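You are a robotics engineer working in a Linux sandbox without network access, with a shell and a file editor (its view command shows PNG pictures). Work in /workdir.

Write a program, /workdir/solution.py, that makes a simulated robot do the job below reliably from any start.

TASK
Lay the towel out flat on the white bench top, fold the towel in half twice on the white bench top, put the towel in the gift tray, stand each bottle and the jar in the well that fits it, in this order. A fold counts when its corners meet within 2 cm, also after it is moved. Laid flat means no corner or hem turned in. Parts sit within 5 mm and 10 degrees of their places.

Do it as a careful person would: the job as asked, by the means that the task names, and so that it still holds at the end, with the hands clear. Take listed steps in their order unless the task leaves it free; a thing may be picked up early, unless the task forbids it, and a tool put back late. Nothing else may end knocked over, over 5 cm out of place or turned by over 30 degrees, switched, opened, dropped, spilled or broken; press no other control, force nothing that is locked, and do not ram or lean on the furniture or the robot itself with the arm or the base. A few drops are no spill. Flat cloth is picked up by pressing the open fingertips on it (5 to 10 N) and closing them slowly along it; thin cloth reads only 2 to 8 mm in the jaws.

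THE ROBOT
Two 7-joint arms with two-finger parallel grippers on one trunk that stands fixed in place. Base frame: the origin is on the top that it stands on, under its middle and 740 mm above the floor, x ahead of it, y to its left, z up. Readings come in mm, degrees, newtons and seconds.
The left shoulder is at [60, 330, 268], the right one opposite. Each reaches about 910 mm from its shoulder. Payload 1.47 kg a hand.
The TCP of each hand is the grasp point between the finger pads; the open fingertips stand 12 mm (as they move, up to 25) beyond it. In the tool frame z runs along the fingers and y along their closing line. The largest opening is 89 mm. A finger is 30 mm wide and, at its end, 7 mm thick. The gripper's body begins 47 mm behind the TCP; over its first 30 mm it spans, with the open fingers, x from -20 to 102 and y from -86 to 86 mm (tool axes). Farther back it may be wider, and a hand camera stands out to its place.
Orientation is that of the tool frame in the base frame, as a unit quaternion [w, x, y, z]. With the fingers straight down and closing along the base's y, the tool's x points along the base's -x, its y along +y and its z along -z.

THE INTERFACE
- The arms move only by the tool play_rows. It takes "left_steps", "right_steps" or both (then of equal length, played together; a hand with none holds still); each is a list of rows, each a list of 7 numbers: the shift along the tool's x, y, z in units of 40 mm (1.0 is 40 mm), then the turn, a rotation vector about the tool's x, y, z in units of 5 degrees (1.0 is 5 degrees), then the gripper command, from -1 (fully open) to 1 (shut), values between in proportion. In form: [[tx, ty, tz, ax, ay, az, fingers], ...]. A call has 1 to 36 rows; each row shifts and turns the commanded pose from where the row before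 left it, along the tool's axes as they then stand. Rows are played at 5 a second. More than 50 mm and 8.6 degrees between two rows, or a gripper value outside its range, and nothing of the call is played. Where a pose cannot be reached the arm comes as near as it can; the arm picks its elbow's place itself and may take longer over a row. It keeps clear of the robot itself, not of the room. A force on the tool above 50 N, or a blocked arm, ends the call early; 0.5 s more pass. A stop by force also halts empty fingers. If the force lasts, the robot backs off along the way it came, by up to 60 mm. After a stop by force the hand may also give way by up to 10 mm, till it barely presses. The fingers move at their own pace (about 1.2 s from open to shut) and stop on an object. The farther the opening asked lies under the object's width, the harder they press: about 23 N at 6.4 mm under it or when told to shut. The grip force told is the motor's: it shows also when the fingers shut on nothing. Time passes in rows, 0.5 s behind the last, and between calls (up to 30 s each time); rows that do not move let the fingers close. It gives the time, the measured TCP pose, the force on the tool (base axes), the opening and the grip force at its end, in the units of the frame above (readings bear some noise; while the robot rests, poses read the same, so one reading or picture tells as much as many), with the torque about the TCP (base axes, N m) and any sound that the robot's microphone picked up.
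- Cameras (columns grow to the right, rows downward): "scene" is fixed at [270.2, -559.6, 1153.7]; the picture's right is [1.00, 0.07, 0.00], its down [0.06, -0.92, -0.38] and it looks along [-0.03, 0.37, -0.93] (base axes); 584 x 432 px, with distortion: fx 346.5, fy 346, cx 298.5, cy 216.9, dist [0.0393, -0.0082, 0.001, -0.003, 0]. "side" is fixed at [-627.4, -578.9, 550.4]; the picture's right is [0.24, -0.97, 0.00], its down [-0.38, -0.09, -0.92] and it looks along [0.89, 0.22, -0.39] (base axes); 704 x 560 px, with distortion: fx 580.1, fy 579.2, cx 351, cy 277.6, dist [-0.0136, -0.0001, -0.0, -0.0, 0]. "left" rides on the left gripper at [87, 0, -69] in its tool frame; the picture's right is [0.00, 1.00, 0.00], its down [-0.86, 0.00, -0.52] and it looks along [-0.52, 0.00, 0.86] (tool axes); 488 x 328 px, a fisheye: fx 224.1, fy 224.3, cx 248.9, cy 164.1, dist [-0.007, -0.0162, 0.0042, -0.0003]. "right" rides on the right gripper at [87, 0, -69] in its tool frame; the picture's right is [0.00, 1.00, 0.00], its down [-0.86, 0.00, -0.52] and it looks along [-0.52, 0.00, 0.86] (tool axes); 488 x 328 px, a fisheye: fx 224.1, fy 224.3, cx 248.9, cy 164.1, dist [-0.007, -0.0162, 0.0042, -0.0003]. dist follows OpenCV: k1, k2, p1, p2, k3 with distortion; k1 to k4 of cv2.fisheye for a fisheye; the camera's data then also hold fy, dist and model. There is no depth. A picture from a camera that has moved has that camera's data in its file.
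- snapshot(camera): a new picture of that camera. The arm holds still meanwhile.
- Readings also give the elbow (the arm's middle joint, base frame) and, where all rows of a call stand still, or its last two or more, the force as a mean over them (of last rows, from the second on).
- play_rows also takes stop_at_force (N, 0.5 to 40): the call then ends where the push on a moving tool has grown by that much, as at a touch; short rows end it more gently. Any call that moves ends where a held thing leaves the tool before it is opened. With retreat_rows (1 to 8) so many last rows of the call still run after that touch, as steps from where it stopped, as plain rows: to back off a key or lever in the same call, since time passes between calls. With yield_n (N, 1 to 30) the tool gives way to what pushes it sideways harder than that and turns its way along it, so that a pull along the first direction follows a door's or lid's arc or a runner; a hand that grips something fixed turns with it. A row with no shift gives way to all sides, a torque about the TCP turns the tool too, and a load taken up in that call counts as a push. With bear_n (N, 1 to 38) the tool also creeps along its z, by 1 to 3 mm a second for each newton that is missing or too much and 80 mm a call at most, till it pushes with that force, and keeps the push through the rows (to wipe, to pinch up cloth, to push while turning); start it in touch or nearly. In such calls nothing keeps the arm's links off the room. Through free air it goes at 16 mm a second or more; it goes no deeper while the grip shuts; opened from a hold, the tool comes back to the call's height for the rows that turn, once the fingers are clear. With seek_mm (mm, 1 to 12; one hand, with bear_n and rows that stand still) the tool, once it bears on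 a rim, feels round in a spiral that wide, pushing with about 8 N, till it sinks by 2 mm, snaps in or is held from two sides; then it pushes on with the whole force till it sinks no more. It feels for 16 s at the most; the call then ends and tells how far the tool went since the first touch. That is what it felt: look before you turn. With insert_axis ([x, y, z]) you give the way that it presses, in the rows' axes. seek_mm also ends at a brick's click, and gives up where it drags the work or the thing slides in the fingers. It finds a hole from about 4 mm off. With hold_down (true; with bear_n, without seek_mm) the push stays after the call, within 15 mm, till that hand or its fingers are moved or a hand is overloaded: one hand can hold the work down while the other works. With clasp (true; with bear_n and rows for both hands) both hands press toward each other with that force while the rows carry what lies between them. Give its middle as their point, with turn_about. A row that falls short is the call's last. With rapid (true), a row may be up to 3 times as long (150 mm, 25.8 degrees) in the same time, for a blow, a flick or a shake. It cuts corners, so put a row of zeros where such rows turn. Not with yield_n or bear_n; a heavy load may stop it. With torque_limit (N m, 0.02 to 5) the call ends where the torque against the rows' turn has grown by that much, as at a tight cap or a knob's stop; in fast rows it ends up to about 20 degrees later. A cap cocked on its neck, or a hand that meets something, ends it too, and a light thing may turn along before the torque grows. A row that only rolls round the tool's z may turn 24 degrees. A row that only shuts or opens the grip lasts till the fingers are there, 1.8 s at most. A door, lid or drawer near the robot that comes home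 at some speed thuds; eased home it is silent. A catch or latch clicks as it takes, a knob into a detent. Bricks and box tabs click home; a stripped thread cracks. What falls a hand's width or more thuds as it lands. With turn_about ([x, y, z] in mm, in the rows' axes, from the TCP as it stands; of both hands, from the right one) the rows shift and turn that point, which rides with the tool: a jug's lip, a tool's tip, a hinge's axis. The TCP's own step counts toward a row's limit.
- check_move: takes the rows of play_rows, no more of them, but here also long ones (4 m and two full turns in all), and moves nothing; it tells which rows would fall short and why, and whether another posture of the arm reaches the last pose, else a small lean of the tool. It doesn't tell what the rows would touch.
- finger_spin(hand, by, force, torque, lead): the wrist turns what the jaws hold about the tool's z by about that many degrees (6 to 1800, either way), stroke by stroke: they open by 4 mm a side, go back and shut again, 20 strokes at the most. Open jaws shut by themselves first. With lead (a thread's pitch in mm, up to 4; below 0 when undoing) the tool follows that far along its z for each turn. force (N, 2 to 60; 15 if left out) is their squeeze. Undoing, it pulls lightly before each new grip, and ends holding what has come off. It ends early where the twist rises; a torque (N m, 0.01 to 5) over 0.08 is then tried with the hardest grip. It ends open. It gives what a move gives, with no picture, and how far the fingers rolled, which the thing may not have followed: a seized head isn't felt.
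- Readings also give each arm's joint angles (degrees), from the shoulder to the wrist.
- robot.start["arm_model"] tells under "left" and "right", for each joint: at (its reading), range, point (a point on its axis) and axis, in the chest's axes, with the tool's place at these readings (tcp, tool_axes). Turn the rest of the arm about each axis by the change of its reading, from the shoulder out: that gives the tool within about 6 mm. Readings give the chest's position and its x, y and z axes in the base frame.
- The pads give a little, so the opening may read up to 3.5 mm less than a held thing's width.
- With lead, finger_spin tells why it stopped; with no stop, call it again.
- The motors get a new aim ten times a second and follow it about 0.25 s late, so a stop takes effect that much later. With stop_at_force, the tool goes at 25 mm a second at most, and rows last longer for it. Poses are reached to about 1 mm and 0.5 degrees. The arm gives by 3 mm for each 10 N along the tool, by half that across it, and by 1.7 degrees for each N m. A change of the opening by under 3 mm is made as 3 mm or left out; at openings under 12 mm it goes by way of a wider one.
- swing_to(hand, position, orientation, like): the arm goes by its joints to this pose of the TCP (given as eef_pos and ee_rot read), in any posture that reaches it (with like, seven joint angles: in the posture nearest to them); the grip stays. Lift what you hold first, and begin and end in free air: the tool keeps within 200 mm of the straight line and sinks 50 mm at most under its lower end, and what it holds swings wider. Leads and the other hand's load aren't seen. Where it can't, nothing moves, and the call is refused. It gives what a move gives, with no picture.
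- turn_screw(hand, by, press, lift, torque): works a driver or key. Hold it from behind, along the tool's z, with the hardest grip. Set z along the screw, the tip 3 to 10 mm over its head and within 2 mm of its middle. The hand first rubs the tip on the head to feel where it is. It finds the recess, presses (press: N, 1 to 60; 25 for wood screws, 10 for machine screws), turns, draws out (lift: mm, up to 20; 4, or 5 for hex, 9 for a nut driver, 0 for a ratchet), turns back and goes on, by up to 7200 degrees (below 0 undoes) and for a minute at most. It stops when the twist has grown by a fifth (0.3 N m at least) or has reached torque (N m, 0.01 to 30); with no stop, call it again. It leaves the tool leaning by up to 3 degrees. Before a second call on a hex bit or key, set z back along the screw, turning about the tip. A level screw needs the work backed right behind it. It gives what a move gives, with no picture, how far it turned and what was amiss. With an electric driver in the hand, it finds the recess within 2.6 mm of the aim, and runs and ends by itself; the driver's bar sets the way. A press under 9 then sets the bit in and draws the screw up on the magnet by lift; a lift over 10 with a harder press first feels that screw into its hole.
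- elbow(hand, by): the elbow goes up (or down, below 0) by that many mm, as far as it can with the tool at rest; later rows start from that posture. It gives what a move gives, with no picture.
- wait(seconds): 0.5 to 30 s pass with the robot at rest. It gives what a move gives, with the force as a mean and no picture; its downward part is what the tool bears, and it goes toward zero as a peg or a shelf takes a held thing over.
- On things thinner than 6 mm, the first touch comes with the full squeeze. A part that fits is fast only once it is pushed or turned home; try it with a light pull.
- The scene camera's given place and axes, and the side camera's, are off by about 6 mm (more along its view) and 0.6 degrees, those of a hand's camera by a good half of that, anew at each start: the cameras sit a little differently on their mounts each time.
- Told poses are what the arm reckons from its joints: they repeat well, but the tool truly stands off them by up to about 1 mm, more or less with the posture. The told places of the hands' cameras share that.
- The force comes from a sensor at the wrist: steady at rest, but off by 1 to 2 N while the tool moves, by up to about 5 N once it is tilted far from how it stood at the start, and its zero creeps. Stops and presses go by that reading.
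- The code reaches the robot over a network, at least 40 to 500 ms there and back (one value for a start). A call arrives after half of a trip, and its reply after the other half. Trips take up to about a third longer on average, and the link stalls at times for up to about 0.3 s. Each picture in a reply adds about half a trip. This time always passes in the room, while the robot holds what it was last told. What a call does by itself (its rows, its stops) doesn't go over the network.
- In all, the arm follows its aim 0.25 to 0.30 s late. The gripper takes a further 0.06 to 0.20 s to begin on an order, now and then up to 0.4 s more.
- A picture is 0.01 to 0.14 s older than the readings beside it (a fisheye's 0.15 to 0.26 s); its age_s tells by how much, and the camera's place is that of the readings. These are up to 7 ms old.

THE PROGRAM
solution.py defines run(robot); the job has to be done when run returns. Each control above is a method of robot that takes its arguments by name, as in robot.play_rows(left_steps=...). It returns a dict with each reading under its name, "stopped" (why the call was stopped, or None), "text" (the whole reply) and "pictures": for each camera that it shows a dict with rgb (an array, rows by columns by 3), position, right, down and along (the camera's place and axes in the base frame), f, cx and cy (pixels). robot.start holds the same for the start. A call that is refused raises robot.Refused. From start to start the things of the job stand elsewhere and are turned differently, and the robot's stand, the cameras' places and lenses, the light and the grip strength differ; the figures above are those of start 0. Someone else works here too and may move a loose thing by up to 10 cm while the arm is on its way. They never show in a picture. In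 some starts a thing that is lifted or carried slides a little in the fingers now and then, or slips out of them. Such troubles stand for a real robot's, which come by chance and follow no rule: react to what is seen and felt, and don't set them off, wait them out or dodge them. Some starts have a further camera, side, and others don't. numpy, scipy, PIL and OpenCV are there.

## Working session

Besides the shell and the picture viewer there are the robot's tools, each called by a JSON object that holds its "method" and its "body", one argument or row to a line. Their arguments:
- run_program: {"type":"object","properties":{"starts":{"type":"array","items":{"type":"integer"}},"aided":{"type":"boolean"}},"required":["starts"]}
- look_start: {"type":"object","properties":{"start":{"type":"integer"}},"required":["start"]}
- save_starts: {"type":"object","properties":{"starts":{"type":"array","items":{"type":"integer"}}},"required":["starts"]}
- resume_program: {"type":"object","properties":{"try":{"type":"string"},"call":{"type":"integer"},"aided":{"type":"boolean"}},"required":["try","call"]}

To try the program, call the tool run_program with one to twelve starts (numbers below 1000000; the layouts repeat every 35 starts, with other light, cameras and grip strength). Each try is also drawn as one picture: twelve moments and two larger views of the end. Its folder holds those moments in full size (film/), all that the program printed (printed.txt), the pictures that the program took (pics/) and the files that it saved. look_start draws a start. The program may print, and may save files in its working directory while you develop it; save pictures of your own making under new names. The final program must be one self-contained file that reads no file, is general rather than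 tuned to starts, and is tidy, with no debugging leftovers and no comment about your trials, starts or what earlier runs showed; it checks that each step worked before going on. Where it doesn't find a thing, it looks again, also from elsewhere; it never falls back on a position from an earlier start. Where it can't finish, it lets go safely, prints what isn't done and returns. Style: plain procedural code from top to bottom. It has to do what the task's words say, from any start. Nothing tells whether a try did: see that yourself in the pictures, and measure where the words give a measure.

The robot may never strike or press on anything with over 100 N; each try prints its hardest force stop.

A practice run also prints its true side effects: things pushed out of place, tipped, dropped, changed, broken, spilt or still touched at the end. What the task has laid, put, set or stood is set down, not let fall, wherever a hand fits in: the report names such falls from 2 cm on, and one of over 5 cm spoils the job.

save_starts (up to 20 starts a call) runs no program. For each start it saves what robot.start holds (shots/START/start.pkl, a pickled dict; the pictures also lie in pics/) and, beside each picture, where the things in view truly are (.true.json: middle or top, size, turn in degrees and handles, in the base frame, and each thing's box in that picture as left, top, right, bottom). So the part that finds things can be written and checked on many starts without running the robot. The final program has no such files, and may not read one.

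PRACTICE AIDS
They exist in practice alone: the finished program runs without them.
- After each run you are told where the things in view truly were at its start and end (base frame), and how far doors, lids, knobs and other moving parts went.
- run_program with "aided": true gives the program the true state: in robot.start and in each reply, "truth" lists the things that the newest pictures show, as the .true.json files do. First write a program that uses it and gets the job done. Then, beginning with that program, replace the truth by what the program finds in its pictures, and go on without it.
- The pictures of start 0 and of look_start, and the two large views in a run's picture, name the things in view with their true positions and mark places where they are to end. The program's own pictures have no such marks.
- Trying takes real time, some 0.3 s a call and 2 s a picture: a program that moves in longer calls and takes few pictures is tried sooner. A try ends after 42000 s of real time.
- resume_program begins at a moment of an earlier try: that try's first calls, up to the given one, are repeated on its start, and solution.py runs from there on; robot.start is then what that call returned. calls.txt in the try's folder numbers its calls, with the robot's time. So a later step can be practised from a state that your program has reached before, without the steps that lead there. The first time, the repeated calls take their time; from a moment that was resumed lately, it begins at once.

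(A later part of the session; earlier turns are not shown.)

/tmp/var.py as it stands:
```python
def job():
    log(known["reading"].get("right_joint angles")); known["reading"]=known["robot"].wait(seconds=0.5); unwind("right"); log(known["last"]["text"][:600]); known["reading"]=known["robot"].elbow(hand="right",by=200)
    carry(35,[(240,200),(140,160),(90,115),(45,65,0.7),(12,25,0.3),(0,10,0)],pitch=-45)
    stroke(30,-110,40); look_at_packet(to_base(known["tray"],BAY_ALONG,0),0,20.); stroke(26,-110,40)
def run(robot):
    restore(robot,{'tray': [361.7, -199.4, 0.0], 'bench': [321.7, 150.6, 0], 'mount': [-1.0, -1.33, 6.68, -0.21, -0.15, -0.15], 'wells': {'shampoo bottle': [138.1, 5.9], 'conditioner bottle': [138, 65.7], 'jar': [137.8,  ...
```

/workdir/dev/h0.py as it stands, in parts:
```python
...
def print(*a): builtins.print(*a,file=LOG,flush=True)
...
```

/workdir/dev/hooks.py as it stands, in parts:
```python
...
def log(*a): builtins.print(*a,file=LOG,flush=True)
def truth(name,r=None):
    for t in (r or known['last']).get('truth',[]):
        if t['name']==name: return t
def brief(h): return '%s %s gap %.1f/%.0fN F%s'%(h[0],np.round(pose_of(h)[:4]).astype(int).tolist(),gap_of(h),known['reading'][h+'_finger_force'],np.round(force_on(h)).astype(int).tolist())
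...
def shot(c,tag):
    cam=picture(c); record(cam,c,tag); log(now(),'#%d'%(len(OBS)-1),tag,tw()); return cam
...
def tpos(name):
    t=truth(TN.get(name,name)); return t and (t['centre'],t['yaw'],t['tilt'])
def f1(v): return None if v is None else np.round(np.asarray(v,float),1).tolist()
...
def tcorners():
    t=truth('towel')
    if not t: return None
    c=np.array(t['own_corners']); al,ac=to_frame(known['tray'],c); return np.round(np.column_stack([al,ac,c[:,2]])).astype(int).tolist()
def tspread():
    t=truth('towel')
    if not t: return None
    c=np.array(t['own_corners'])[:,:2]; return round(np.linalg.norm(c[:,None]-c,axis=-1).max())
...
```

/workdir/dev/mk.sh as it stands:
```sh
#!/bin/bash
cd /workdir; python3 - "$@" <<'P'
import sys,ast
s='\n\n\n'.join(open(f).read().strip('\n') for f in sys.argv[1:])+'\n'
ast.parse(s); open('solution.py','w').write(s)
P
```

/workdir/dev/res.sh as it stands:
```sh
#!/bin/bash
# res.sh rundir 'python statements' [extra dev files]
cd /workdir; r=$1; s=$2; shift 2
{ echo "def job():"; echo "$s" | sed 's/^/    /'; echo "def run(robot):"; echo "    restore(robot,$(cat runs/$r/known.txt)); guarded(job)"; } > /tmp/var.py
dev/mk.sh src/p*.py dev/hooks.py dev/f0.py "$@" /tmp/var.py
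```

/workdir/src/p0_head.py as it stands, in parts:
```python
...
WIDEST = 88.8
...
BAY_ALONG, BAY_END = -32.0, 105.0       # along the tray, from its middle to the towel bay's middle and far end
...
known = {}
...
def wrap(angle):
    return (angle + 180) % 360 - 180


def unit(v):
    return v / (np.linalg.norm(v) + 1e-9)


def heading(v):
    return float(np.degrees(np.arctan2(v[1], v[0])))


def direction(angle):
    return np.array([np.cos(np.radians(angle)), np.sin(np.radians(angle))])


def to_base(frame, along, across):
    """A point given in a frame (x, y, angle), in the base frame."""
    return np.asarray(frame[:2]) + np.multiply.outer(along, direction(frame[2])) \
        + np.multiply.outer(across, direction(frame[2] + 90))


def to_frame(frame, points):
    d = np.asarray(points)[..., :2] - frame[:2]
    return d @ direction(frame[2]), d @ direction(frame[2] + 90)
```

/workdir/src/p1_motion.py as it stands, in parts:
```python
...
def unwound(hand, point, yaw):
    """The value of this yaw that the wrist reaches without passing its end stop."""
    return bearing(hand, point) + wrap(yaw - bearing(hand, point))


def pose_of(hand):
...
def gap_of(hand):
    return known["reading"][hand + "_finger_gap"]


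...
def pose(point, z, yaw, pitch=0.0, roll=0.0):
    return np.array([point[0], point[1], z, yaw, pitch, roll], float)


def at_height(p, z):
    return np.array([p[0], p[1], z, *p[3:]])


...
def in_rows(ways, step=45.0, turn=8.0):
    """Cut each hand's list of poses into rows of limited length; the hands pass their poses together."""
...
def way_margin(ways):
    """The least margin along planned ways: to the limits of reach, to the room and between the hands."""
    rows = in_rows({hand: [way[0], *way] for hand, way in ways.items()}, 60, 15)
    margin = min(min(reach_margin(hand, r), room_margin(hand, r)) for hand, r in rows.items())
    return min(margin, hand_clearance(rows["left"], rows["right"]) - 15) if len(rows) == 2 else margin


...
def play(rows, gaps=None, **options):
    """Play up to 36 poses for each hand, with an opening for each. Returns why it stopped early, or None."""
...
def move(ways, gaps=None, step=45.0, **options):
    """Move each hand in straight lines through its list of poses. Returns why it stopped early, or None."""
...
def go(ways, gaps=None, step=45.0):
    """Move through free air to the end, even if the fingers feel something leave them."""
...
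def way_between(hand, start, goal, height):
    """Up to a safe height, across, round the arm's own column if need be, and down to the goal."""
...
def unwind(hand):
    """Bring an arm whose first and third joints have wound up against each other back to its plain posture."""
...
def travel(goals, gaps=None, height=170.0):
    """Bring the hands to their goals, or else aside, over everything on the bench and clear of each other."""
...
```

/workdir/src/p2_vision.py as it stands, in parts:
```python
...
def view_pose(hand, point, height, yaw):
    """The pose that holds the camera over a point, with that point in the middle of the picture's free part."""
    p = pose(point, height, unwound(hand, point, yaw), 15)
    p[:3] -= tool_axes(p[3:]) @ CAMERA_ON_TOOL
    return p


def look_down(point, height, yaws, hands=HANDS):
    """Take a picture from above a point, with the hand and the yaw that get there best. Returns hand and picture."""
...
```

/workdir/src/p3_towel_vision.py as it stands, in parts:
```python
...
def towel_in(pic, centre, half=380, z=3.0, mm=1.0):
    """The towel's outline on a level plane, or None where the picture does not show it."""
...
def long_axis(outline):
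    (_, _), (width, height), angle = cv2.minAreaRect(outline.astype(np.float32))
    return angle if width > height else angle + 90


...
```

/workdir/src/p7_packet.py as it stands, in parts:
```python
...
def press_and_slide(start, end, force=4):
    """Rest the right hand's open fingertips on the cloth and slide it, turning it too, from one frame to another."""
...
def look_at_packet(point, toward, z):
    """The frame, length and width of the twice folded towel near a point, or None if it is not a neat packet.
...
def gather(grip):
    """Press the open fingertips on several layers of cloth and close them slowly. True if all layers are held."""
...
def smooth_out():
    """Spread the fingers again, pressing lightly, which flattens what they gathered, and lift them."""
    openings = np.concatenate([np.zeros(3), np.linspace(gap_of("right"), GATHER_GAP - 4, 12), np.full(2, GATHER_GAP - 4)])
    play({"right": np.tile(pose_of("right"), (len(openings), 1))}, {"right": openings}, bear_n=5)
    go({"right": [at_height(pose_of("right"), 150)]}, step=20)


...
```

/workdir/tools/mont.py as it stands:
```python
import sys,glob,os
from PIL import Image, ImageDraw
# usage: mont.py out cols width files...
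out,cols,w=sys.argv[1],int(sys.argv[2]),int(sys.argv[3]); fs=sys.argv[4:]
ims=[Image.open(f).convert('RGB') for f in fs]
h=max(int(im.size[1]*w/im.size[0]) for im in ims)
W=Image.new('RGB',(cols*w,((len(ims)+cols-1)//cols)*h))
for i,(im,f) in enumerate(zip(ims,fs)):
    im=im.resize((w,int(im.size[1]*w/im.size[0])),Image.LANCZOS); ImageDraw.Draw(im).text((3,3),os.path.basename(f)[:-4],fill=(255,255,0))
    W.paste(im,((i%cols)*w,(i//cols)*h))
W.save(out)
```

```bash
cd /workdir; d=$(ls -d runs/* | tail -1); cat $d/log.txt | grep -v '#' | cut -c1-200; sed "s/('l'.*('r'//" $d/joints.txt | head -16; python3 tools/mont.py view/a.png 3 440 $(ls $d/pics/*.png | tail -n +2)
```

```text
[140.6, -14.5, -65.7, 121.9, -31.4, 63.8, 89.3]
time: 257.6
left_eef_pos: [264.5, 535.6, 379.9]
left_ee_rot: [0.0, 1.0, 0.002, 0.002]
left_contact_force: [0.1, -0.2, -0.1]
left_torque: [0.02, 0.02, 0.0]
left_finger_gap: 23.6
left_finger_force: 0.0
left_joint angles: [24.7, -53.6, -36.8, 120.8, -29.9, 104.3, -7.2]
left_elbow: [-118.9, 447.0, 476.0]
right_eef_pos: [264.3, 84.9, 241.4]
right_ee_rot: [0.002, 0.991, -0.001, 0.134]
right_contact_force: [0.1, -0.1, -0.3]
right_torque: [0.01, 0.03, 0.02]
right_finger_gap: 88.3
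right_finger_force: 0.0
right_joint angles: [63.8, -5.7, 6.1, 123.1, -16.4, 58.4, 78.1]
right_elbow: [65.1, -307.2, 564.9]

carry 35 [(240, 200), (140, 160), (90, 115), (45, 65, 0.7), (12, 25, 0.3), (0, 10, 0)]
[c7 271s] gather True r [327, 29, 40, 90] gap 18.4/22N F[0, 0, 7] 14
 shut [[174, 67, -37], [167, 74, -37], [174, 66, -26], [162, 61, -11]]
 margin 22.110225838631322
 up [[12, 23, -206], [19, 30, -198], [36, 32, -191], [45, 48, -168]]
 margin -8.991161390704121
 over [[-1, 48, -204], [21, 41, -198], [33, 42, -192], [41, 59, -163]]
 at (90, 115) [[64, 66, -146], [85, 49, -147], [87, 49, -141], [67, 55, -124]] 29
 at (0, 10, 0) [[158, 70, -42], [173, 50, -44], [175, 50, -37], [155, 57, -18]] 26
 END [[57, 68, 10], [70, 47, 8], [72, 47, 15], [53, 55, 34]] 26
[c16 295s] packet True [-43.6, -1.7] [150.0, 224.6] fill 0.87 -3.7 true [-40.7, 2.4] 26
 stroke 30 r [252, -199, 46, 0] gap 75.6/0N F[0, 0, 0]
    r [402, -200, 47, 0] gap 75.6/0N F[-1, 0, 1]
    [[95, 86, 10], [98, 66, 9], [101, 66, 15], [112, 75, 47]] 21
[c24 309s] packet False [21.8, 2.9] [155.6, 216.6] fill 0.82 None true [24.3, 4.4] 21
 stroke 26 r [251, -199, 43, 0] gap 75.6/0N F[0, 0, 0]
    r [402, -200, 44, 0] gap 75.6/0N F[-1, 0, 0]
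    [[106, 85, 8], [108, 66, 8], [112, 66, 14], [147, 78, 29]] 42
1 wait 255s , [264, 85, 241], [140, -14, -65, 121, -31, 63, 89])
2 swing 258s , [264, 84, 241], [63, -5, 6, 123, -16, 58, 78])
3 elbow 258s , [264, 84, 241], [63, -5, 5, 123, -16, 58, 78])
4 play_ 262s , [325, 26, 129], [59, 3, -5, 130, 0, 46, -36])
5 play_ 263s , [327, 26, 61], [58, 11, -5, 133, 2, 35, -37])
6 play_ 264s , [326, 26, 35], [57, 15, -4, 134, 2, 30, -38])
7 play_ 271s , [327, 28, 40], [57, 14, -4, 133, 2, 31, -38])
8 play_ 274s , [325, 77, 263], [69, 41, -5, 56, -16, 123, -29])
9 play_ 278s , [495, -202, 267], [27, 39, -27, 61, 20, 128, 4])
11 play_ 280s , [345, -201, 154], [43, 13, -30, 118, 15, 94, 7])
12 play_ 282s , [256, -201, 52], [43, -27, -14, 175, -13, 30, 41])
13 play_ 289s , [255, -201, 37], [44, -22, -15, 175, -12, 26, 41])
14 play_ 291s , [255, -201, 148], [43, -46, -10, 167, -9, 59, 40])
15 play_ 295s , [330, -265, 240], [61, -63, -45, 149, -28, 76, -50])
17 play_ 299s , [250, -199, 90], [46, -38, -15, 173, -13, 44, 44])
18 play_ 300s , [252, -199, 46], [47, -25, -18, 175, -16, 30, 45])
```

```bash
cd /workdir
python3 - <<'E'
from PIL import Image
import glob
a=sorted(glob.glob('runs/063_start4/pics/*.png'))[-1]; b=sorted(glob.glob('runs/065_start4/pics/*.png'))
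print(b)
ims=[Image.open(a).crop((130,10,420,200)).resize((725,475),Image.LANCZOS),Image.open(b[-2]).crop((110,10,400,200)).resize((725,475),Image.LANCZOS)]
W=Image.new('RGB',(1450,475)); [W.paste(im,(725*i,0)) for i,im in enumerate(ims)]; W.save('view/a.png')
E
```

```text
['runs/065_start4/pics/141_right.png', 'runs/065_start4/pics/152_side.png', 'runs/065_start4/pics/159_right.png', 'runs/065_start4/pics/166_right.png', 'runs/065_start4/pics/168_right.png']
```

View /workdir/view/a.png

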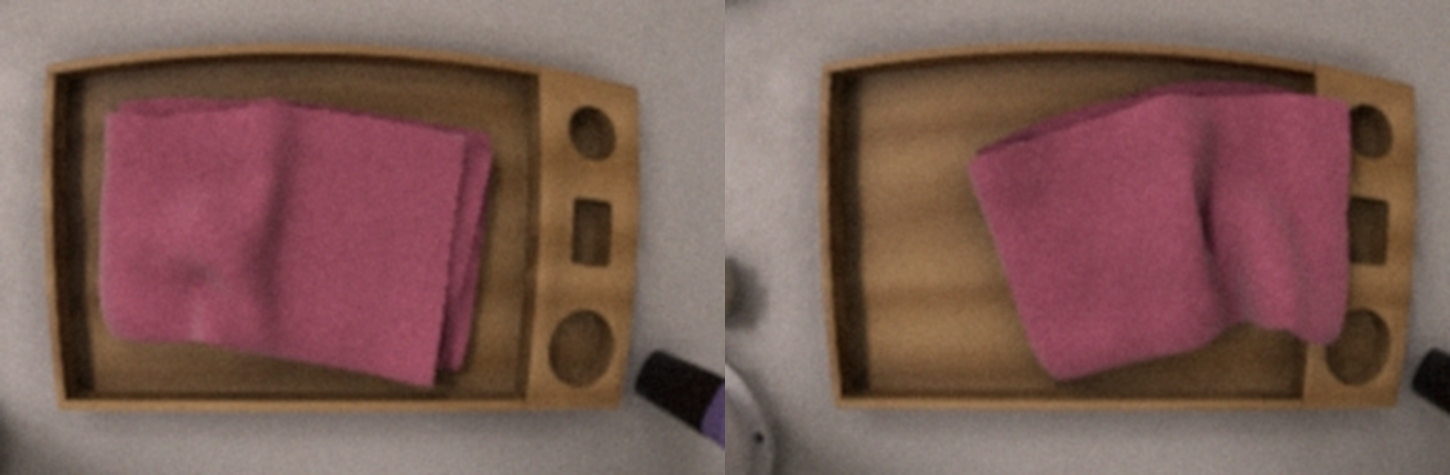

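```bash
cd /workdir; cat >> dev/e36.py <<'E'
def pats(tip,stations,gap=76,across=0):
    tray=known['tray']; z=tip+np.sqrt(55**2-(gap/2-8.5)**2)-29.7
    P=lambda a,z: pose(to_base(tray,a,across),z,tray[2])
    travel({'right':P(stations[0],100)},{'right':gap},100)
    rows=[]
    for a in stations: rows+=[P(a,z+35),P(a,z+35),P(a,z+12),P(a,z),P(a,z),P(a,z),P(a,z+35)]
    go({'right':rows+[P(a,110)]},step=49); log(' pats',tip,stations,tcorners(),tspread())
def stretch(a,across,g0=40,g1=86,force=3):
    tray=known['tray']; P=lambda z: pose(to_base(tray,a,across),z,tray[2]+90)
    travel({'right':P(110)},{'right':g0},110); go({'right':[P(75)]})
    move({'right':[P(30)]},step=10,stop_at_force=2)
    openings=np.r_[g0,g0,np.linspace(g0,g1,8),g1]
    play({"right": np.tile(pose_of("right"), (len(openings), 1))}, {"right": openings}, bear_n=force); log(' stretch',brief('right'),tcorners())
    go({'right':[P(110)]},step=20); log('   ',tcorners(),tspread())
def lk(): look_at_packet(to_base(known["tray"],BAY_ALONG,0),0,20.)
E
dev/res.sh 060_start4 'known["reading"]=known["robot"].wait(seconds=0.5); unwind("right")
carry(35,[(250,200),(150,160),(100,115),(15,25),(0,10)])
pats(24,[-75,-50,-25,0]); lk(); stretch(-40,10); lk()' dev/e36.py
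```

```text
(no output)
```

{"method": "resume_program", "body": {
  "try": "060_start4",
  "call": 109,
  "aided": true
}}

```text
start 4: the program ran to its end; ended at 319 s after 26 calls; force stops 0; side effects: none; picture: runs/066_start4/film.png
truly, at the start (base frame, mm): towel middle [363.0, 371.0, 19.0], its own corners [[389.0, 316.0, 3.0], [444.0, 416.0, 3.0], [225.0, 452.0, 3.0], [351.0, 237.0, 4.0]], 33% lying open; white bench top top [320.0, 150.0, 0.0], turned -90.0 degrees; tray top [328.0, -200.0, 5.0], turned -90.0 degrees; round conditioner bottle middle [426.0, -450.0, 44.0], turned 12.0 degrees; small shampoo bottle middle [576.0, -286.0, 51.0], turned 63.0 degrees; small mask jar middle [82.0, -226.0, 23.0], turned -134.0 degrees; gift tray middle [360.0, -200.0, 13.0], turned -90.0 degrees
truly, at the end (base frame, mm): towel middle [324.0, -199.0, 17.0], its own corners [[441.0, -143.0, 8.0], [434.0, -139.0, 12.0], [434.0, -152.0, 20.0], [417.0, -149.0, 34.0]], 27% lying open; white bench top top [320.0, 150.0, 0.0], turned -90.0 degrees; tray top [328.0, -200.0, 5.0], turned -90.0 degrees; round conditioner bottle middle [426.0, -450.0, 44.0], turned 12.0 degrees; small shampoo bottle middle [576.0, -286.0, 51.0], turned 63.0 degrees; small mask jar middle [82.0, -226.0, 23.0], turned -134.0 degrees; gift tray middle [360.0, -200.0, 13.0], turned -90.0 degrees
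```

```bash
cd /workdir; d=$(ls -d runs/* | tail -1); cat $d/log.txt | grep -v '#' | cut -c1-200; cat > tools/crops.py <<'E'
import sys,glob
from PIL import Image
fs=sys.argv[1:]; W=Image.new('RGB',(480*min(3,len(fs)),320*((len(fs)+2)//3)))
for i,f in enumerate(fs): W.paste(Image.open(f).crop((110,10,410,210)).resize((480,320),Image.LANCZOS),(480*(i%3),320*(i//3)))
W.save('view/a.png')
E
python3 tools/crops.py $(ls $d/pics/*right.png | tail -n +2 | head -3)
```

```text
carry 35 [(250, 200), (150, 160), (100, 115), (15, 25), (0, 10)]
[c6 270s] gather True r [328, 28, 39, 89] gap 17.3/20N F[0, 0, 7] 15
 shut [[175, 67, -36], [168, 75, -35], [176, 67, -25], [162, 61, -10]]
 margin 103.90903488309308
 up [[55, 47, -181], [61, 55, -164], [75, 49, -158], [88, 43, -132]]
 margin 79.11979314763676
 over [[33, 51, -191], [43, 56, -175], [56, 48, -168], [79, 47, -137]]
 at (100, 115) [[103, 57, -147], [97, 62, -143], [98, 50, -136], [85, 54, -127]] 18
 at (0, 10) [[186, 58, -41], [178, 62, -37], [178, 49, -29], [158, 53, -15]] 28
 END [[79, 56, 8], [72, 60, 12], [72, 47, 20], [52, 51, 34]] 27
[c15 292s] packet True [-37.1, -3.8] [148.4, 212.8] fill 0.92 -6.0 true [-36.7, 0.4] 27
 pats 24 [-75, -50, -25, 0] [[79, 56, 8], [72, 60, 12], [72, 47, 20], [52, 51, 34]] 27
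[c19 306s] packet True [-38.4, -4.0] [148.1, 216.5] fill 0.92 -5.8 true [-37.7, 0.4] 27
 stretch r [321, -189, 38, 90] gap 85.7/0N F[0, 0, 1] [[79, 56, 8], [72, 60, 12], [72, 47, 20], [54, 50, 34]]
    [[79, 56, 8], [72, 60, 12], [72, 47, 20], [55, 50, 34]] 25
[c26 319s] packet True [-39.6, -3.7] [148.3, 218.4] fill 0.92 -5.9 true [-37.7, 0.4] 25
```

View /workdir/view/a.png

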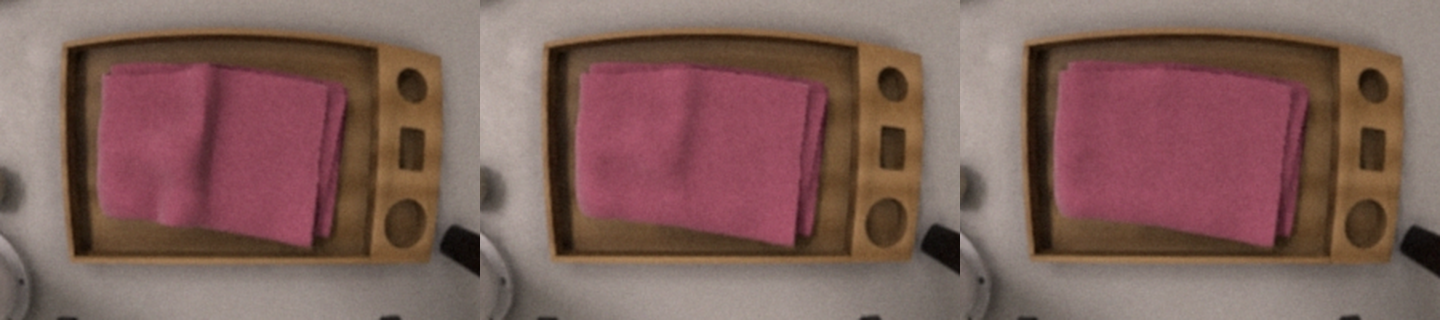

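```bash
cd /workdir
for n in 050 051 052 053; do echo == $n; cat runs/${n}_*/log.txt | grep -v '#' | cut -c1-220; tail -4 runs/${n}_*/solution.py | cut -c1-200; done; cat dev/e31.py; sed -n '121,127p' runs/066_start4/calls.txt
```

```text
== 050
variant 42 80 7 -8 329.0 5 ([(-2, 5), (-4, 4), (-9, 2)], 9)
shut r [331, -136, 39, 90] gap 19.6/25N F[0, -1, 8] ([(-1, 5), (-5, 6), (-15, 5)], 16)
up r [329, -187, 228, 90] gap 18.8/24N F[0, 0, -1] ([(-1, 4), (-5, 15), (-14, 20)], 24)
over ([(0, 4), (-2, 12), (-13, 18)], 22)
down ([(2, 0), (1, 3), (-12, 6)], 15)
open ([(2, 1), (0, 2), (-14, 8)], 17)
[c11 271s] top [ 332.7 -597.6  216.4  140.2    0.9] [[440, -537, 9], [442, -536, 15], [441, -535, 24], [427, -529, 32]] 17
END ([(2, 1), (1, 2), (-13, 8)], 17)
    go({h:[at_height(pose_of(h),150)]},step=20); top((328,-600)); log('END',rel())
def run(robot):
    begin_aided(robot)
    variant(42,80,7,-8,329.,5)
== 051
variant 46 88 9 -8 329.0 3 ([(-2, 5), (-4, 4), (-9, 2)], 9)
shut r [331, -141, 40, 90] gap 23.2/22N F[0, -1, 10] ([(-1, 5), (-6, 9), (-20, 10)], 22)
up r [329, -192, 224, 90] gap 20.7/22N F[1, 0, -1] ([(-1, 6), (-5, 17), (-14, 21)], 25)
over ([(3, 3), (-4, 17), (-13, 20)], 24)
down ([(5, 3), (4, 6), (-4, 6)], 9)
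open ([(8, 0), (8, 2), (1, 1)], 8)
[c11 271s] top [ 337.2 -596.5  213.9  140.8    2.9] [[420, -534, 9], [429, -534, 15], [429, -532, 22], [423, -532, 31]] 9
END ([(9, 0), (9, 2), (3, 2)], 9)
    go({h:[at_height(pose_of(h),150)]},step=20); top((328,-600)); log('END',rel())
def run(robot):
    begin_aided(robot)
    variant(46,88,9,-8,329.,3)
== 052
[[440, -537, 9], [442, -536, 15], [441, -535, 24], [427, -529, 32]]
26 [ 0.8 -0.6 -0.2] [[440, -537, 9], [442, -536, 15], [441, -534, 24], [427, -529, 32]] -> [[442, -537, 9], [444, -536, 15], [443, -534, 23], [432, -531, 32]] 13
22 [ 0.1 -0.2  0.6] [[442, -537, 9], [444, -536, 16], [443, -534, 24], [431, -531, 33]] -> [[458, -540, 9], [460, -540, 15], [459, -538, 24], [448, -535, 32]] 13
18 [-0.4 -0.4  2.8] [[458, -540, 9], [460, -540, 16], [459, -538, 24], [447, -535, 33]] -> [[462, -541, 9], [463, -540, 15], [462, -539, 24], [461, -538, 32]] 3
15 [-0.8  0.8  5.8] [[462, -541, 9], [463, -540, 15], [462, -539, 24], [460, -537, 32]] -> [[462, -541, 8], [462, -540, 14], [462, -538, 22], [468, -540, 50]] 6
[c16 294s] top [ 366.5 -591.1  213.8  143.    -7.8] [[462, -541, 8], [462, -540, 14], [462, -538, 22], [468, -540, 50]] 6
    for z in (26,22,18,15):
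        go({h:[K(385,z+20),K(385,z)]},step=15); a=offs(Z); f=force_on(h)
        go({h:[K(400,z)]},step=5); go({h:[K(400,z+25)]},step=15); log(z,np.round(f,1),a,'->',offs(Z),spread())
    top((328,-600))
== 053
[[440, -537, 9], [442, -536, 15], [441, -535, 24], [427, -529, 32]]
r [385, -597, 42, 0] gap 71.6/0N F[1, 0, 0] [[440, -537, 10], [442, -536, 16], [440, -535, 25], [426, -530, 33]]
wall r [419, -597, 40, 0] gap 72.0/1N F[-1, 0, 2] [[463, -536, 10], [463, -536, 16], [462, -534, 24], [450, -531, 44]] 14
back r [383, -597, 39, 0] gap 72.0/1N F[2, 0, 2] [[434, -538, 10], [437, -537, 15], [436, -535, 23], [424, -530, 35]] 15
[c8 285s] top [ 331.2 -595.7  213.4  140.2    0.9] [[435, -537, 9], [438, -536, 15], [438, -534, 22], [427, -530, 33]] 13
    go({h:[at_height(pose_of(h),150)]},step=20); top((328,-600))
def run(robot):
    begin_aided(robot)
    variant(385,72,3,12)
def variant(x,g,f,extra):
    h='right'; Z=np.zeros(3); known['gap'][h]=WIDEST; log(offs(Z))
    p=pose((x,-597.),50,0)
    go({h:[at_height(p,100)]},{h:g}); move({h:[at_height(p,48)]},step=15)
    play({h:np.tile(pose_of(h),(5,1))},bear_n=f); p=pose_of(h); log(brief(h),offs(Z))
    move({h:[p+[22+extra,0,0,0,0,0]]},step=5,bear_n=f); log('wall',brief(h),offs(Z),spread())
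    move({h:[p+[-3,0,0,0,0,0]]},step=5,bear_n=f); log('back',brief(h),offs(Z),spread())
    go({h:[at_height(pose_of(h),150)]},step=20); top((328,-600))
def run(robot):
    begin_aided(robot)
    variant(VARIANT)
121 286.9 s play_rows
122 288.8 s play_rows
123 292.2 s play_rows
124 292.4 s snapshot
125 296.3 s play_rows
126 302.7 s play_rows
127 306.4 s play_rows
```

```bash
cd /workdir; cat >> dev/e36.py <<'E'
def views(a,c,which=((0,0,170),(70,0,150),(-60,0,150))):
    tray=known['tray']
    for da,dc,h in which:
        p=view_pose('right',to_base(tray,a+da,c+dc),h,tray[2]+90)
        travel({'right':p},{'right':WIDEST},100); shot('right','corner')
def nudge(a,c,length,tip=18):
    tray=known['tray']; P=lambda a,z: pose(to_base(tray,a,c),z+25,tray[2])
    travel({'right':P(a,70)},{'right':0},100); go({'right':[P(a,40)]},step=20); go({'right':[P(a,tip)]*2},step=8); log(' nudge',brief('right'))
    go({'right':[P(a+length,tip)]*2},step=5); log('   ',brief('right'),tcorners()); go({'right':[P(a+length,80)]},step=15); log('   ',tcorners(),tspread(),tpos('gift tray'))
def auto_nudge():
    c=np.array(tcorners()); c=c[np.argsort(c[:,2])]; wall=100
    nudge(c[3,0]-40,c[3,1]-22,wall-c[3,0]+2)
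E
dev/res.sh 060_start4 'known["reading"]=known["robot"].wait(seconds=0.5); unwind("right")
carry(35,[(235,200),(135,160),(85,115),(10,25),(0,10)],end=4)
views(85,20); auto_nudge(); views(85,20,((0,0,170),(70,0,150))); log(centre_packet(),tcorners(),tspread())' dev/e36.py
```

```text
(no output)
```

{"method": "resume_program", "body": {
  "try": "060_start4",
  "call": 109,
  "aided": true
}}

```text
start 4: the program ran to its end; ended at 315 s after 32 calls; force stops 0; side effects: none; picture: runs/067_start4/film.png
truly, at the start (base frame, mm): towel middle [363.0, 371.0, 19.0], its own corners [[389.0, 316.0, 3.0], [444.0, 416.0, 3.0], [225.0, 452.0, 3.0], [351.0, 237.0, 4.0]], 33% lying open; white bench top top [320.0, 150.0, 0.0], turned -90.0 degrees; tray top [328.0, -200.0, 5.0], turned -90.0 degrees; round conditioner bottle middle [426.0, -450.0, 44.0], turned 12.0 degrees; small shampoo bottle middle [576.0, -286.0, 51.0], turned 63.0 degrees; small mask jar middle [82.0, -226.0, 23.0], turned -134.0 degrees; gift tray middle [360.0, -200.0, 13.0], turned -90.0 degrees
truly, at the end (base frame, mm): towel middle [370.0, -196.0, 19.0], its own corners [[461.0, -147.0, 9.0], [461.0, -141.0, 16.0], [471.0, -153.0, 43.0], [451.0, -147.0, 46.0]], 25% lying open; white bench top top [320.0, 150.0, 0.0], turned -90.0 degrees; tray top [328.0, -200.0, 5.0], turned -90.0 degrees; round conditioner bottle middle [426.0, -450.0, 44.0], turned 12.0 degrees; small shampoo bottle middle [576.0, -286.0, 51.0], turned 62.0 degrees; small mask jar middle [82.0, -226.0, 23.0], turned -134.0 degrees; gift tray middle [360.0, -200.0, 13.0], turned -90.0 degrees
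```

```bash
cd /workdir; d=$(ls -d runs/* | tail -1); cat $d/log.txt | grep -v '#' | cut -c1-200; python3 tools/mont.py view/a.png 3 488 $(ls $d/pics/*right.png | tail -n +2 | head -9)
```

```text
carry 35 [(235, 200), (135, 160), (85, 115), (10, 25), (0, 10)]
[c6 269s] gather True r [327, 28, 39, 89] gap 17.7/20N F[0, 0, 7] 14
 shut [[176, 66, -36], [168, 73, -35], [176, 66, -25], [163, 61, -10]]
 margin 101.6568773173617
 up [[54, 51, -180], [61, 57, -164], [74, 51, -158], [90, 45, -132]]
 margin 89.02695994995051
 over [[33, 51, -192], [42, 57, -176], [55, 50, -169], [78, 50, -137]]
 at (85, 115) [[108, 52, -146], [100, 59, -144], [102, 50, -136], [83, 55, -126]] 25
 at (0, 10) [[185, 53, -41], [178, 59, -40], [177, 50, -30], [151, 55, -16]] 34
 END [[84, 51, 9], [76, 57, 10], [76, 47, 20], [50, 53, 34]] 34
[c15 290s] packet True [-33.5, -3.0] [146.2, 215.7] fill 0.92 -7.2 true [-32.7, -0.6] 34
 nudge r [372, -168, 44, 0] gap 0.0/18N F[0, -2, 4]
    r [422, -168, 43, 0] gap 0.0/18N F[-3, 0, 5] [[100, 52, 9], [99, 58, 16], [107, 43, 44], [86, 51, 41]]
    [[99, 52, 9], [99, 58, 16], [109, 46, 43], [89, 52, 46]] 21 ([360.0, -200.0, 13.0], -90.0, 0)
[c32 315s] packet False [5.2, 2.8] [146.6, 206.8] fill 0.92 None true [8.3, 3.4] 21
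False [[99, 52, 9], [99, 58, 16], [109, 46, 43], [89, 52, 46]] 21
```

View /workdir/view/a.png

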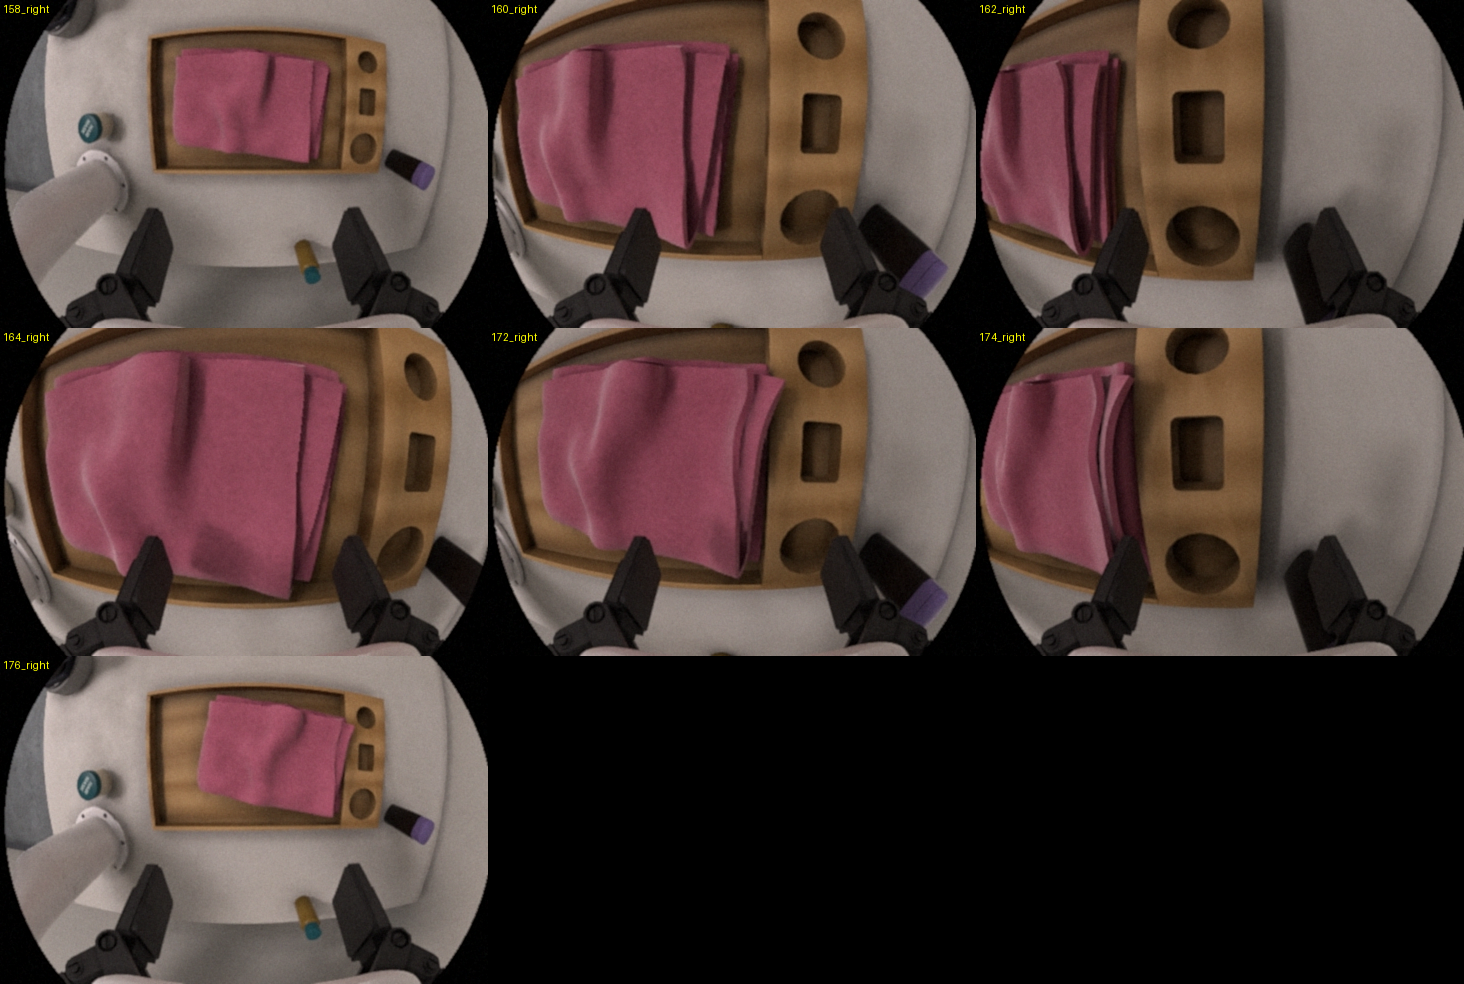

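```bash
cd /workdir
cat > dev/e37.py <<'E'
def trel(yaw):
    p=pose_of('right'); c=np.array(truth('towel')['own_corners']); al,ac=to_frame([*p[:2],yaw],c)
    return np.round(np.column_stack([al,ac,c[:,2]-p[2]])).astype(int).tolist()
def carry(inset,tail,lateral=0,frame=None,length=218.5,gap=80,out=76,press=5):
    global GATHER_GAP
    GATHER_GAP=gap
    frame=np.array([*to_base(known['tray'],-34.2,300.),89.3]) if frame is None else frame
    log('carry',inset,tail,lateral)
    point = to_base(frame, length / 2 - inset, lateral)
    gather(pose(point, 36, unwound("right", point, frame[2]-90))); log(' shut',trel(frame[2])); shot('right','h')
    held, hang = pose_of("right"), length - inset - 25
    back = np.array([*direction(frame[2] + 180), 0, 0, 0, 0])
    go({"right": [at_height(held + 5 * back, held[2] + 40), at_height(held + 50 * back, held[2] + hang + 50)]}, step=25); log(' up',trel(frame[2]))
    tray, last = known["tray"], BAY_ALONG + length / 2 - inset-6
    P=lambda short,z,roll=0: pose(to_base(tray, last - short, lateral-2), held[2] + z, tray[2]-90,0,roll)
    way = [P(*a) for a in ((hang - 10, hang + 50), (hang - 10, hang+15), (hang-50, hang-20))]
    go({"right": way_between("right", pose_of("right"), way[0], 0) + way[:1] * 2}, step=30); log(' over',trel(tray[2])); shot('side','h')
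    go({"right": way[1:]}, step=20)
    for a in tail:
        go({"right":[P(*a)]},step=15); log(' at',a,trel(tray[2]),tspread()); a in (tail[0],tail[-1]) and shot('right','h')
    gaps=np.concatenate([np.zeros(3), np.linspace(gap_of("right"), out, 12), np.full(2, out)])
    shift=np.concatenate([np.zeros(3), np.linspace(0, 1, 12), np.ones(2)])
    play({"right": pose_of("right")+np.outer(shift*tail[-1][0],[*direction(tray[2]),0,0,0,0])}, {"right": gaps}, bear_n=press); log(' open',tcorners()); shot('right','h')
    go({"right": [at_height(pose_of("right"), 150)]}, step=20); log(' END',tcorners(),tspread())
    look_at_packet(to_base(tray,BAY_ALONG,0),tray[2],20.)
E
dev/res.sh 060_start4 'known["reading"]=known["robot"].wait(seconds=0.5); unwind("right")
carry(56,[(0,50),(15,28),(30,10)])' dev/e37.py
```

```text
(no output)
```

{"method": "resume_program", "body": {
  "try": "060_start4",
  "call": 109,
  "aided": true
}}

```text
start 4: the program ran to its end; ended at 290 s after 21 calls; force stops 0; side effects: none; picture: runs/068_start4/film.png
truly, at the start (base frame, mm): towel middle [363.0, 371.0, 19.0], its own corners [[389.0, 316.0, 3.0], [444.0, 416.0, 3.0], [225.0, 452.0, 3.0], [351.0, 237.0, 4.0]], 33% lying open; white bench top top [320.0, 150.0, 0.0], turned -90.0 degrees; tray top [328.0, -200.0, 5.0], turned -90.0 degrees; round conditioner bottle middle [426.0, -450.0, 44.0], turned 12.0 degrees; small shampoo bottle middle [576.0, -286.0, 51.0], turned 63.0 degrees; small mask jar middle [82.0, -226.0, 23.0], turned -134.0 degrees; gift tray middle [360.0, -200.0, 13.0], turned -90.0 degrees
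truly, at the end (base frame, mm): towel middle [332.0, -198.0, 23.0], its own corners [[377.0, -136.0, 8.0], [374.0, -131.0, 17.0], [408.0, -137.0, 14.0], [423.0, -149.0, 35.0]], 22% lying open; white bench top top [320.0, 150.0, 0.0], turned -90.0 degrees; tray top [328.0, -200.0, 5.0], turned -90.0 degrees; round conditioner bottle middle [426.0, -450.0, 44.0], turned 12.0 degrees; small shampoo bottle middle [576.0, -286.0, 51.0], turned 63.0 degrees; small mask jar middle [82.0, -226.0, 23.0], turned -134.0 degrees; gift tray middle [360.0, -200.0, 13.0], turned -90.0 degrees
```

```bash
cd /workdir; d=$(ls -d runs/* | tail -1); cat $d/log.txt | grep -v '#' | cut -c1-200; python3 tools/mont.py view/a.png 3 440 $(ls $d/pics/*.png | tail -n +2 | head -6)
```

```text
carry 56 [(0, 50), (15, 28), (30, 10)] 0
[c6 269s] gather True r [329, 156, 40, -1] gap 20.3/22N F[0, -1, 7] 33
 shut [[20, 65, -37], [12, 71, -33], [31, 62, -31], [35, 48, -15]]
 up [[9, 67, -50], [12, 72, -39], [25, 65, -37], [39, 45, -14]]
 over [[2, 65, -55], [12, 71, -44], [24, 63, -34], [34, 46, -14]]
 at (0, 50) [[2, 66, -54], [12, 72, -43], [22, 64, -34], [36, 46, -14]] 39
 at (15, 28) [[14, 63, -52], [14, 70, -43], [23, 63, -34], [36, 46, -13]] 33
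 at (30, 10) [[19, 62, -43], [18, 70, -36], [25, 62, -29], [35, 46, -12]] 29
 open [[16, 63, 8], [11, 68, 16], [40, 62, 22], [49, 50, 42]]
 END [[15, 63, 8], [12, 68, 17], [46, 62, 14], [61, 50, 35]] 52
[c21 290s] packet False [-31.7, -0.7] [153.0, 188.5] fill 0.87 None true [-29.7, 1.4] 52
```

View /workdir/view/a.png

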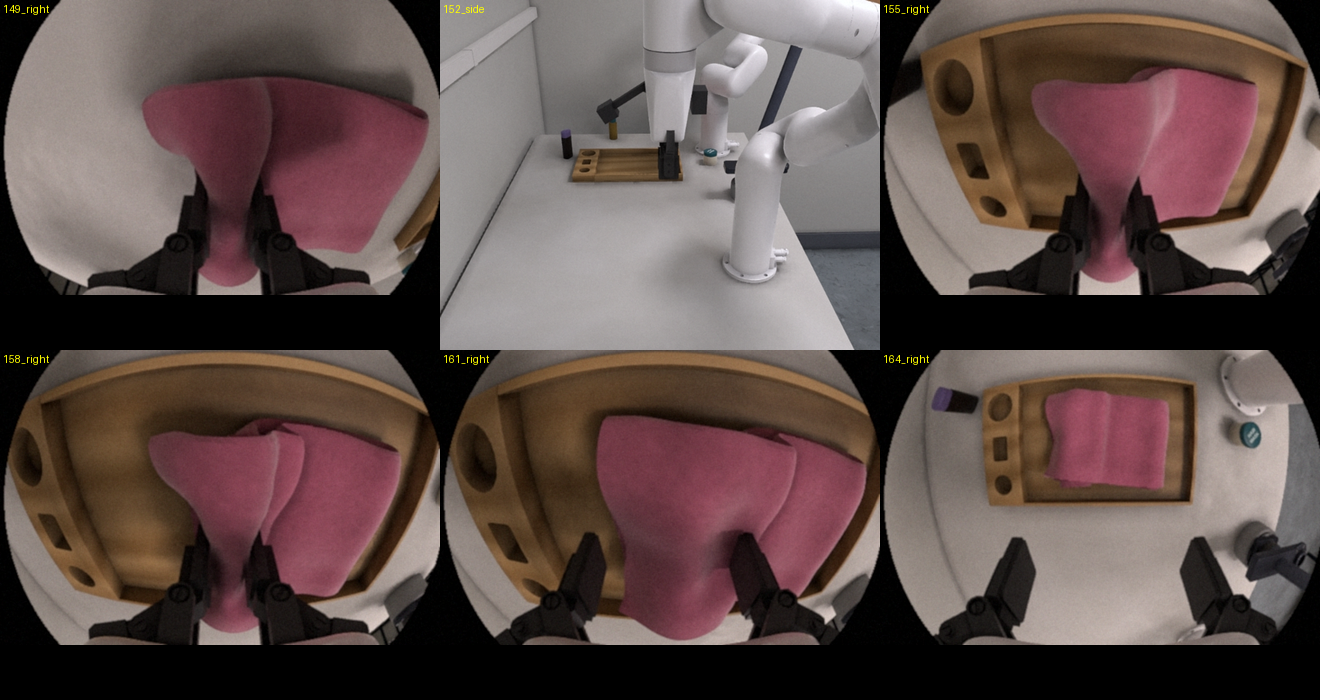

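```bash
cd /workdir
cat > dev/e38.py <<'E'
def towed(points,trailer,length=125.):
    path=in_rows({'r':[np.array([*p,0,0,0],float) for p in points]},12)['r']; out=[]
    for p in path:
        trailer=p[:2]+length*unit(trailer-p[:2]); out.append([*p[:3],heading(trailer-p[:2])])
    return np.array(out)
def carry(inset,points,frame=None,length=218.5,gap=80,extra=0):
    global GATHER_GAP
    GATHER_GAP=gap; tray=known['tray']
    frame=np.array([*to_base(tray,-34.2,300.),89.3]) if frame is None else frame
    log('carry',inset,points)
    point = to_base(frame, -length / 2 + inset, 0)
    gather(pose(point, 36, unwound("right", point, frame[2]-180))); log(' shut',tcorners())
    held=pose_of('right'); start=np.array(to_frame(tray,held))
    path=towed([(*start,0)]+points,start+125*direction(frame[2]-tray[2]))
    yaw=np.degrees(np.unwrap(np.radians(path[:,3]))); yaw=yaw-yaw[0]; yaw+=extra*np.linspace(0,1,len(yaw))**3; log(' turn',yaw[-1])
    rows=[pose(to_base(tray,*p[:2]),held[2]+p[2],held[3]+y) for p,y in zip(path,yaw)]
    log(' margin',way_margin({'right':rows}))
    for part in np.array_split(np.array(rows),3):
        go({'right':list(part)}); log('  ',f1(to_frame(tray,pose_of('right'))),tcorners(),tspread()); shot('side','h')
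    smooth_out(); log(' END',tcorners(),tspread())
    pic=look_down(to_base(tray,BAY_ALONG,0),330,[90,-90],['right'])[1]; t=towel_in(pic,to_base(tray,BAY_ALONG,0),330,20.)
    c=cv2.minAreaRect(t['outline'].astype(np.float32))[0]; a=wrap(2*long_axis(t['outline']))/2; log(f1(to_frame(tray,np.array(c))),a)
    press_and_slide(np.array([*c,a]),np.array([*to_base(tray,BAY_ALONG,0),tray[2]]))
    look_at_packet(to_base(tray,BAY_ALONG,0),tray[2],20.); log(tcorners())
E
dev/res.sh 060_start4 'known["reading"]=known["robot"].wait(seconds=0.5); unwind("right")
carry(35,[(-50,190,50),(-95,120,55),(-100,20,45),(-75,-20,45),(-20,-30,40),(30,-22,35),(58,-15,10)],extra=10)' dev/e38.py
```

```text
(no output)
```

{"method": "resume_program", "body": {
  "try": "060_start4",
  "call": 109,
  "aided": true
}}

```text
start 4: the program ran to its end; ended at 306 s after 24 calls; force stops 0; side effects: none; picture: runs/069_start4/film.png
truly, at the start (base frame, mm): towel middle [363.0, 371.0, 19.0], its own corners [[389.0, 316.0, 3.0], [444.0, 416.0, 3.0], [225.0, 452.0, 3.0], [351.0, 237.0, 4.0]], 33% lying open; white bench top top [320.0, 150.0, 0.0], turned -90.0 degrees; tray top [328.0, -200.0, 5.0], turned -90.0 degrees; round conditioner bottle middle [426.0, -450.0, 44.0], turned 12.0 degrees; small shampoo bottle middle [576.0, -286.0, 51.0], turned 63.0 degrees; small mask jar middle [82.0, -226.0, 23.0], turned -134.0 degrees; gift tray middle [360.0, -200.0, 13.0], turned -90.0 degrees
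truly, at the end (base frame, mm): towel middle [330.0, -201.0, 19.0], its own corners [[222.0, -259.0, 8.0], [227.0, -265.0, 10.0], [224.0, -255.0, 19.0], [242.0, -256.0, 34.0]], 26% lying open; white bench top top [320.0, 150.0, 0.0], turned -90.0 degrees; tray top [328.0, -200.0, 5.0], turned -90.0 degrees; round conditioner bottle middle [426.0, -450.0, 44.0], turned 12.0 degrees; small shampoo bottle middle [576.0, -286.0, 51.0], turned 63.0 degrees; small mask jar middle [82.0, -226.0, 23.0], turned -134.0 degrees; gift tray middle [360.0, -200.0, 13.0], turned -90.0 degrees
```

```bash
cd /workdir; d=$(ls -d runs/* | tail -1); cat $d/log.txt | grep -v '#' | cut -c1-200; python3 - <<'E'
import glob
from PIL import Image
d=sorted(glob.glob('runs/*'))[-1]; fs=sorted(glob.glob(d+'/pics/*.png'))[1:6]; W=Image.new('RGB',(1440,640))
for i,f in enumerate(fs):
    im=Image.open(f); W.paste((im.crop((180,170,480,370)) if 'side' in f else im.crop((100,10,400,210))).resize((480,320),Image.LANCZOS),(480*(i%3),320*(i//3)))
W.save('view/a.png')
E
```

```text
carry 35 [(-50, 190, 50), (-95, 120, 55), (-100, 20, 45), (-75, -20, 45), (-20, -30, 40), (30, -22, 35), (58, -15, 10)]
[c6 270s] gather True r [328, 28, 39, -91] gap 17.7/19N F[0, 0, 7] 14
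 shut [[-99, 403, 3], [-107, 396, 4], [-99, 403, 14], [-94, 390, 29]]
 turn 67.43618495049375
 margin 29.551296956324165
   [-97.6, 107.6] [[-96, 281, 3], [-106, 277, 4], [-95, 281, 14], [-97, 267, 28]] 14
   [-62.5, -22.5] [[-147, 134, 8], [-150, 127, 16], [-142, 135, 25], [-138, 123, 49]] 14
   [58.2, -14.4] [[-126, 29, 8], [-125, 22, 11], [-121, 33, 19], [-106, 22, 33]] 21
 END [[-127, 27, 8], [-126, 20, 11], [-122, 31, 19], [-108, 20, 34]] 20
[-2.1, 16.9] -36.249420166015625
[c22 303s]  slide [-29.9, -16.9, 36.2] [[-140, -60, 8], [-135, -66, 10], [-138, -56, 19], [-120, -57, 34]]
[c24 306s] packet True [-27.5, 2.5] [147.4, 217.3] fill 0.88 -3.8 true [-31.7, -1.6] 20
[[-140, -60, 8], [-135, -66, 10], [-138, -56, 19], [-120, -57, 34]]
```

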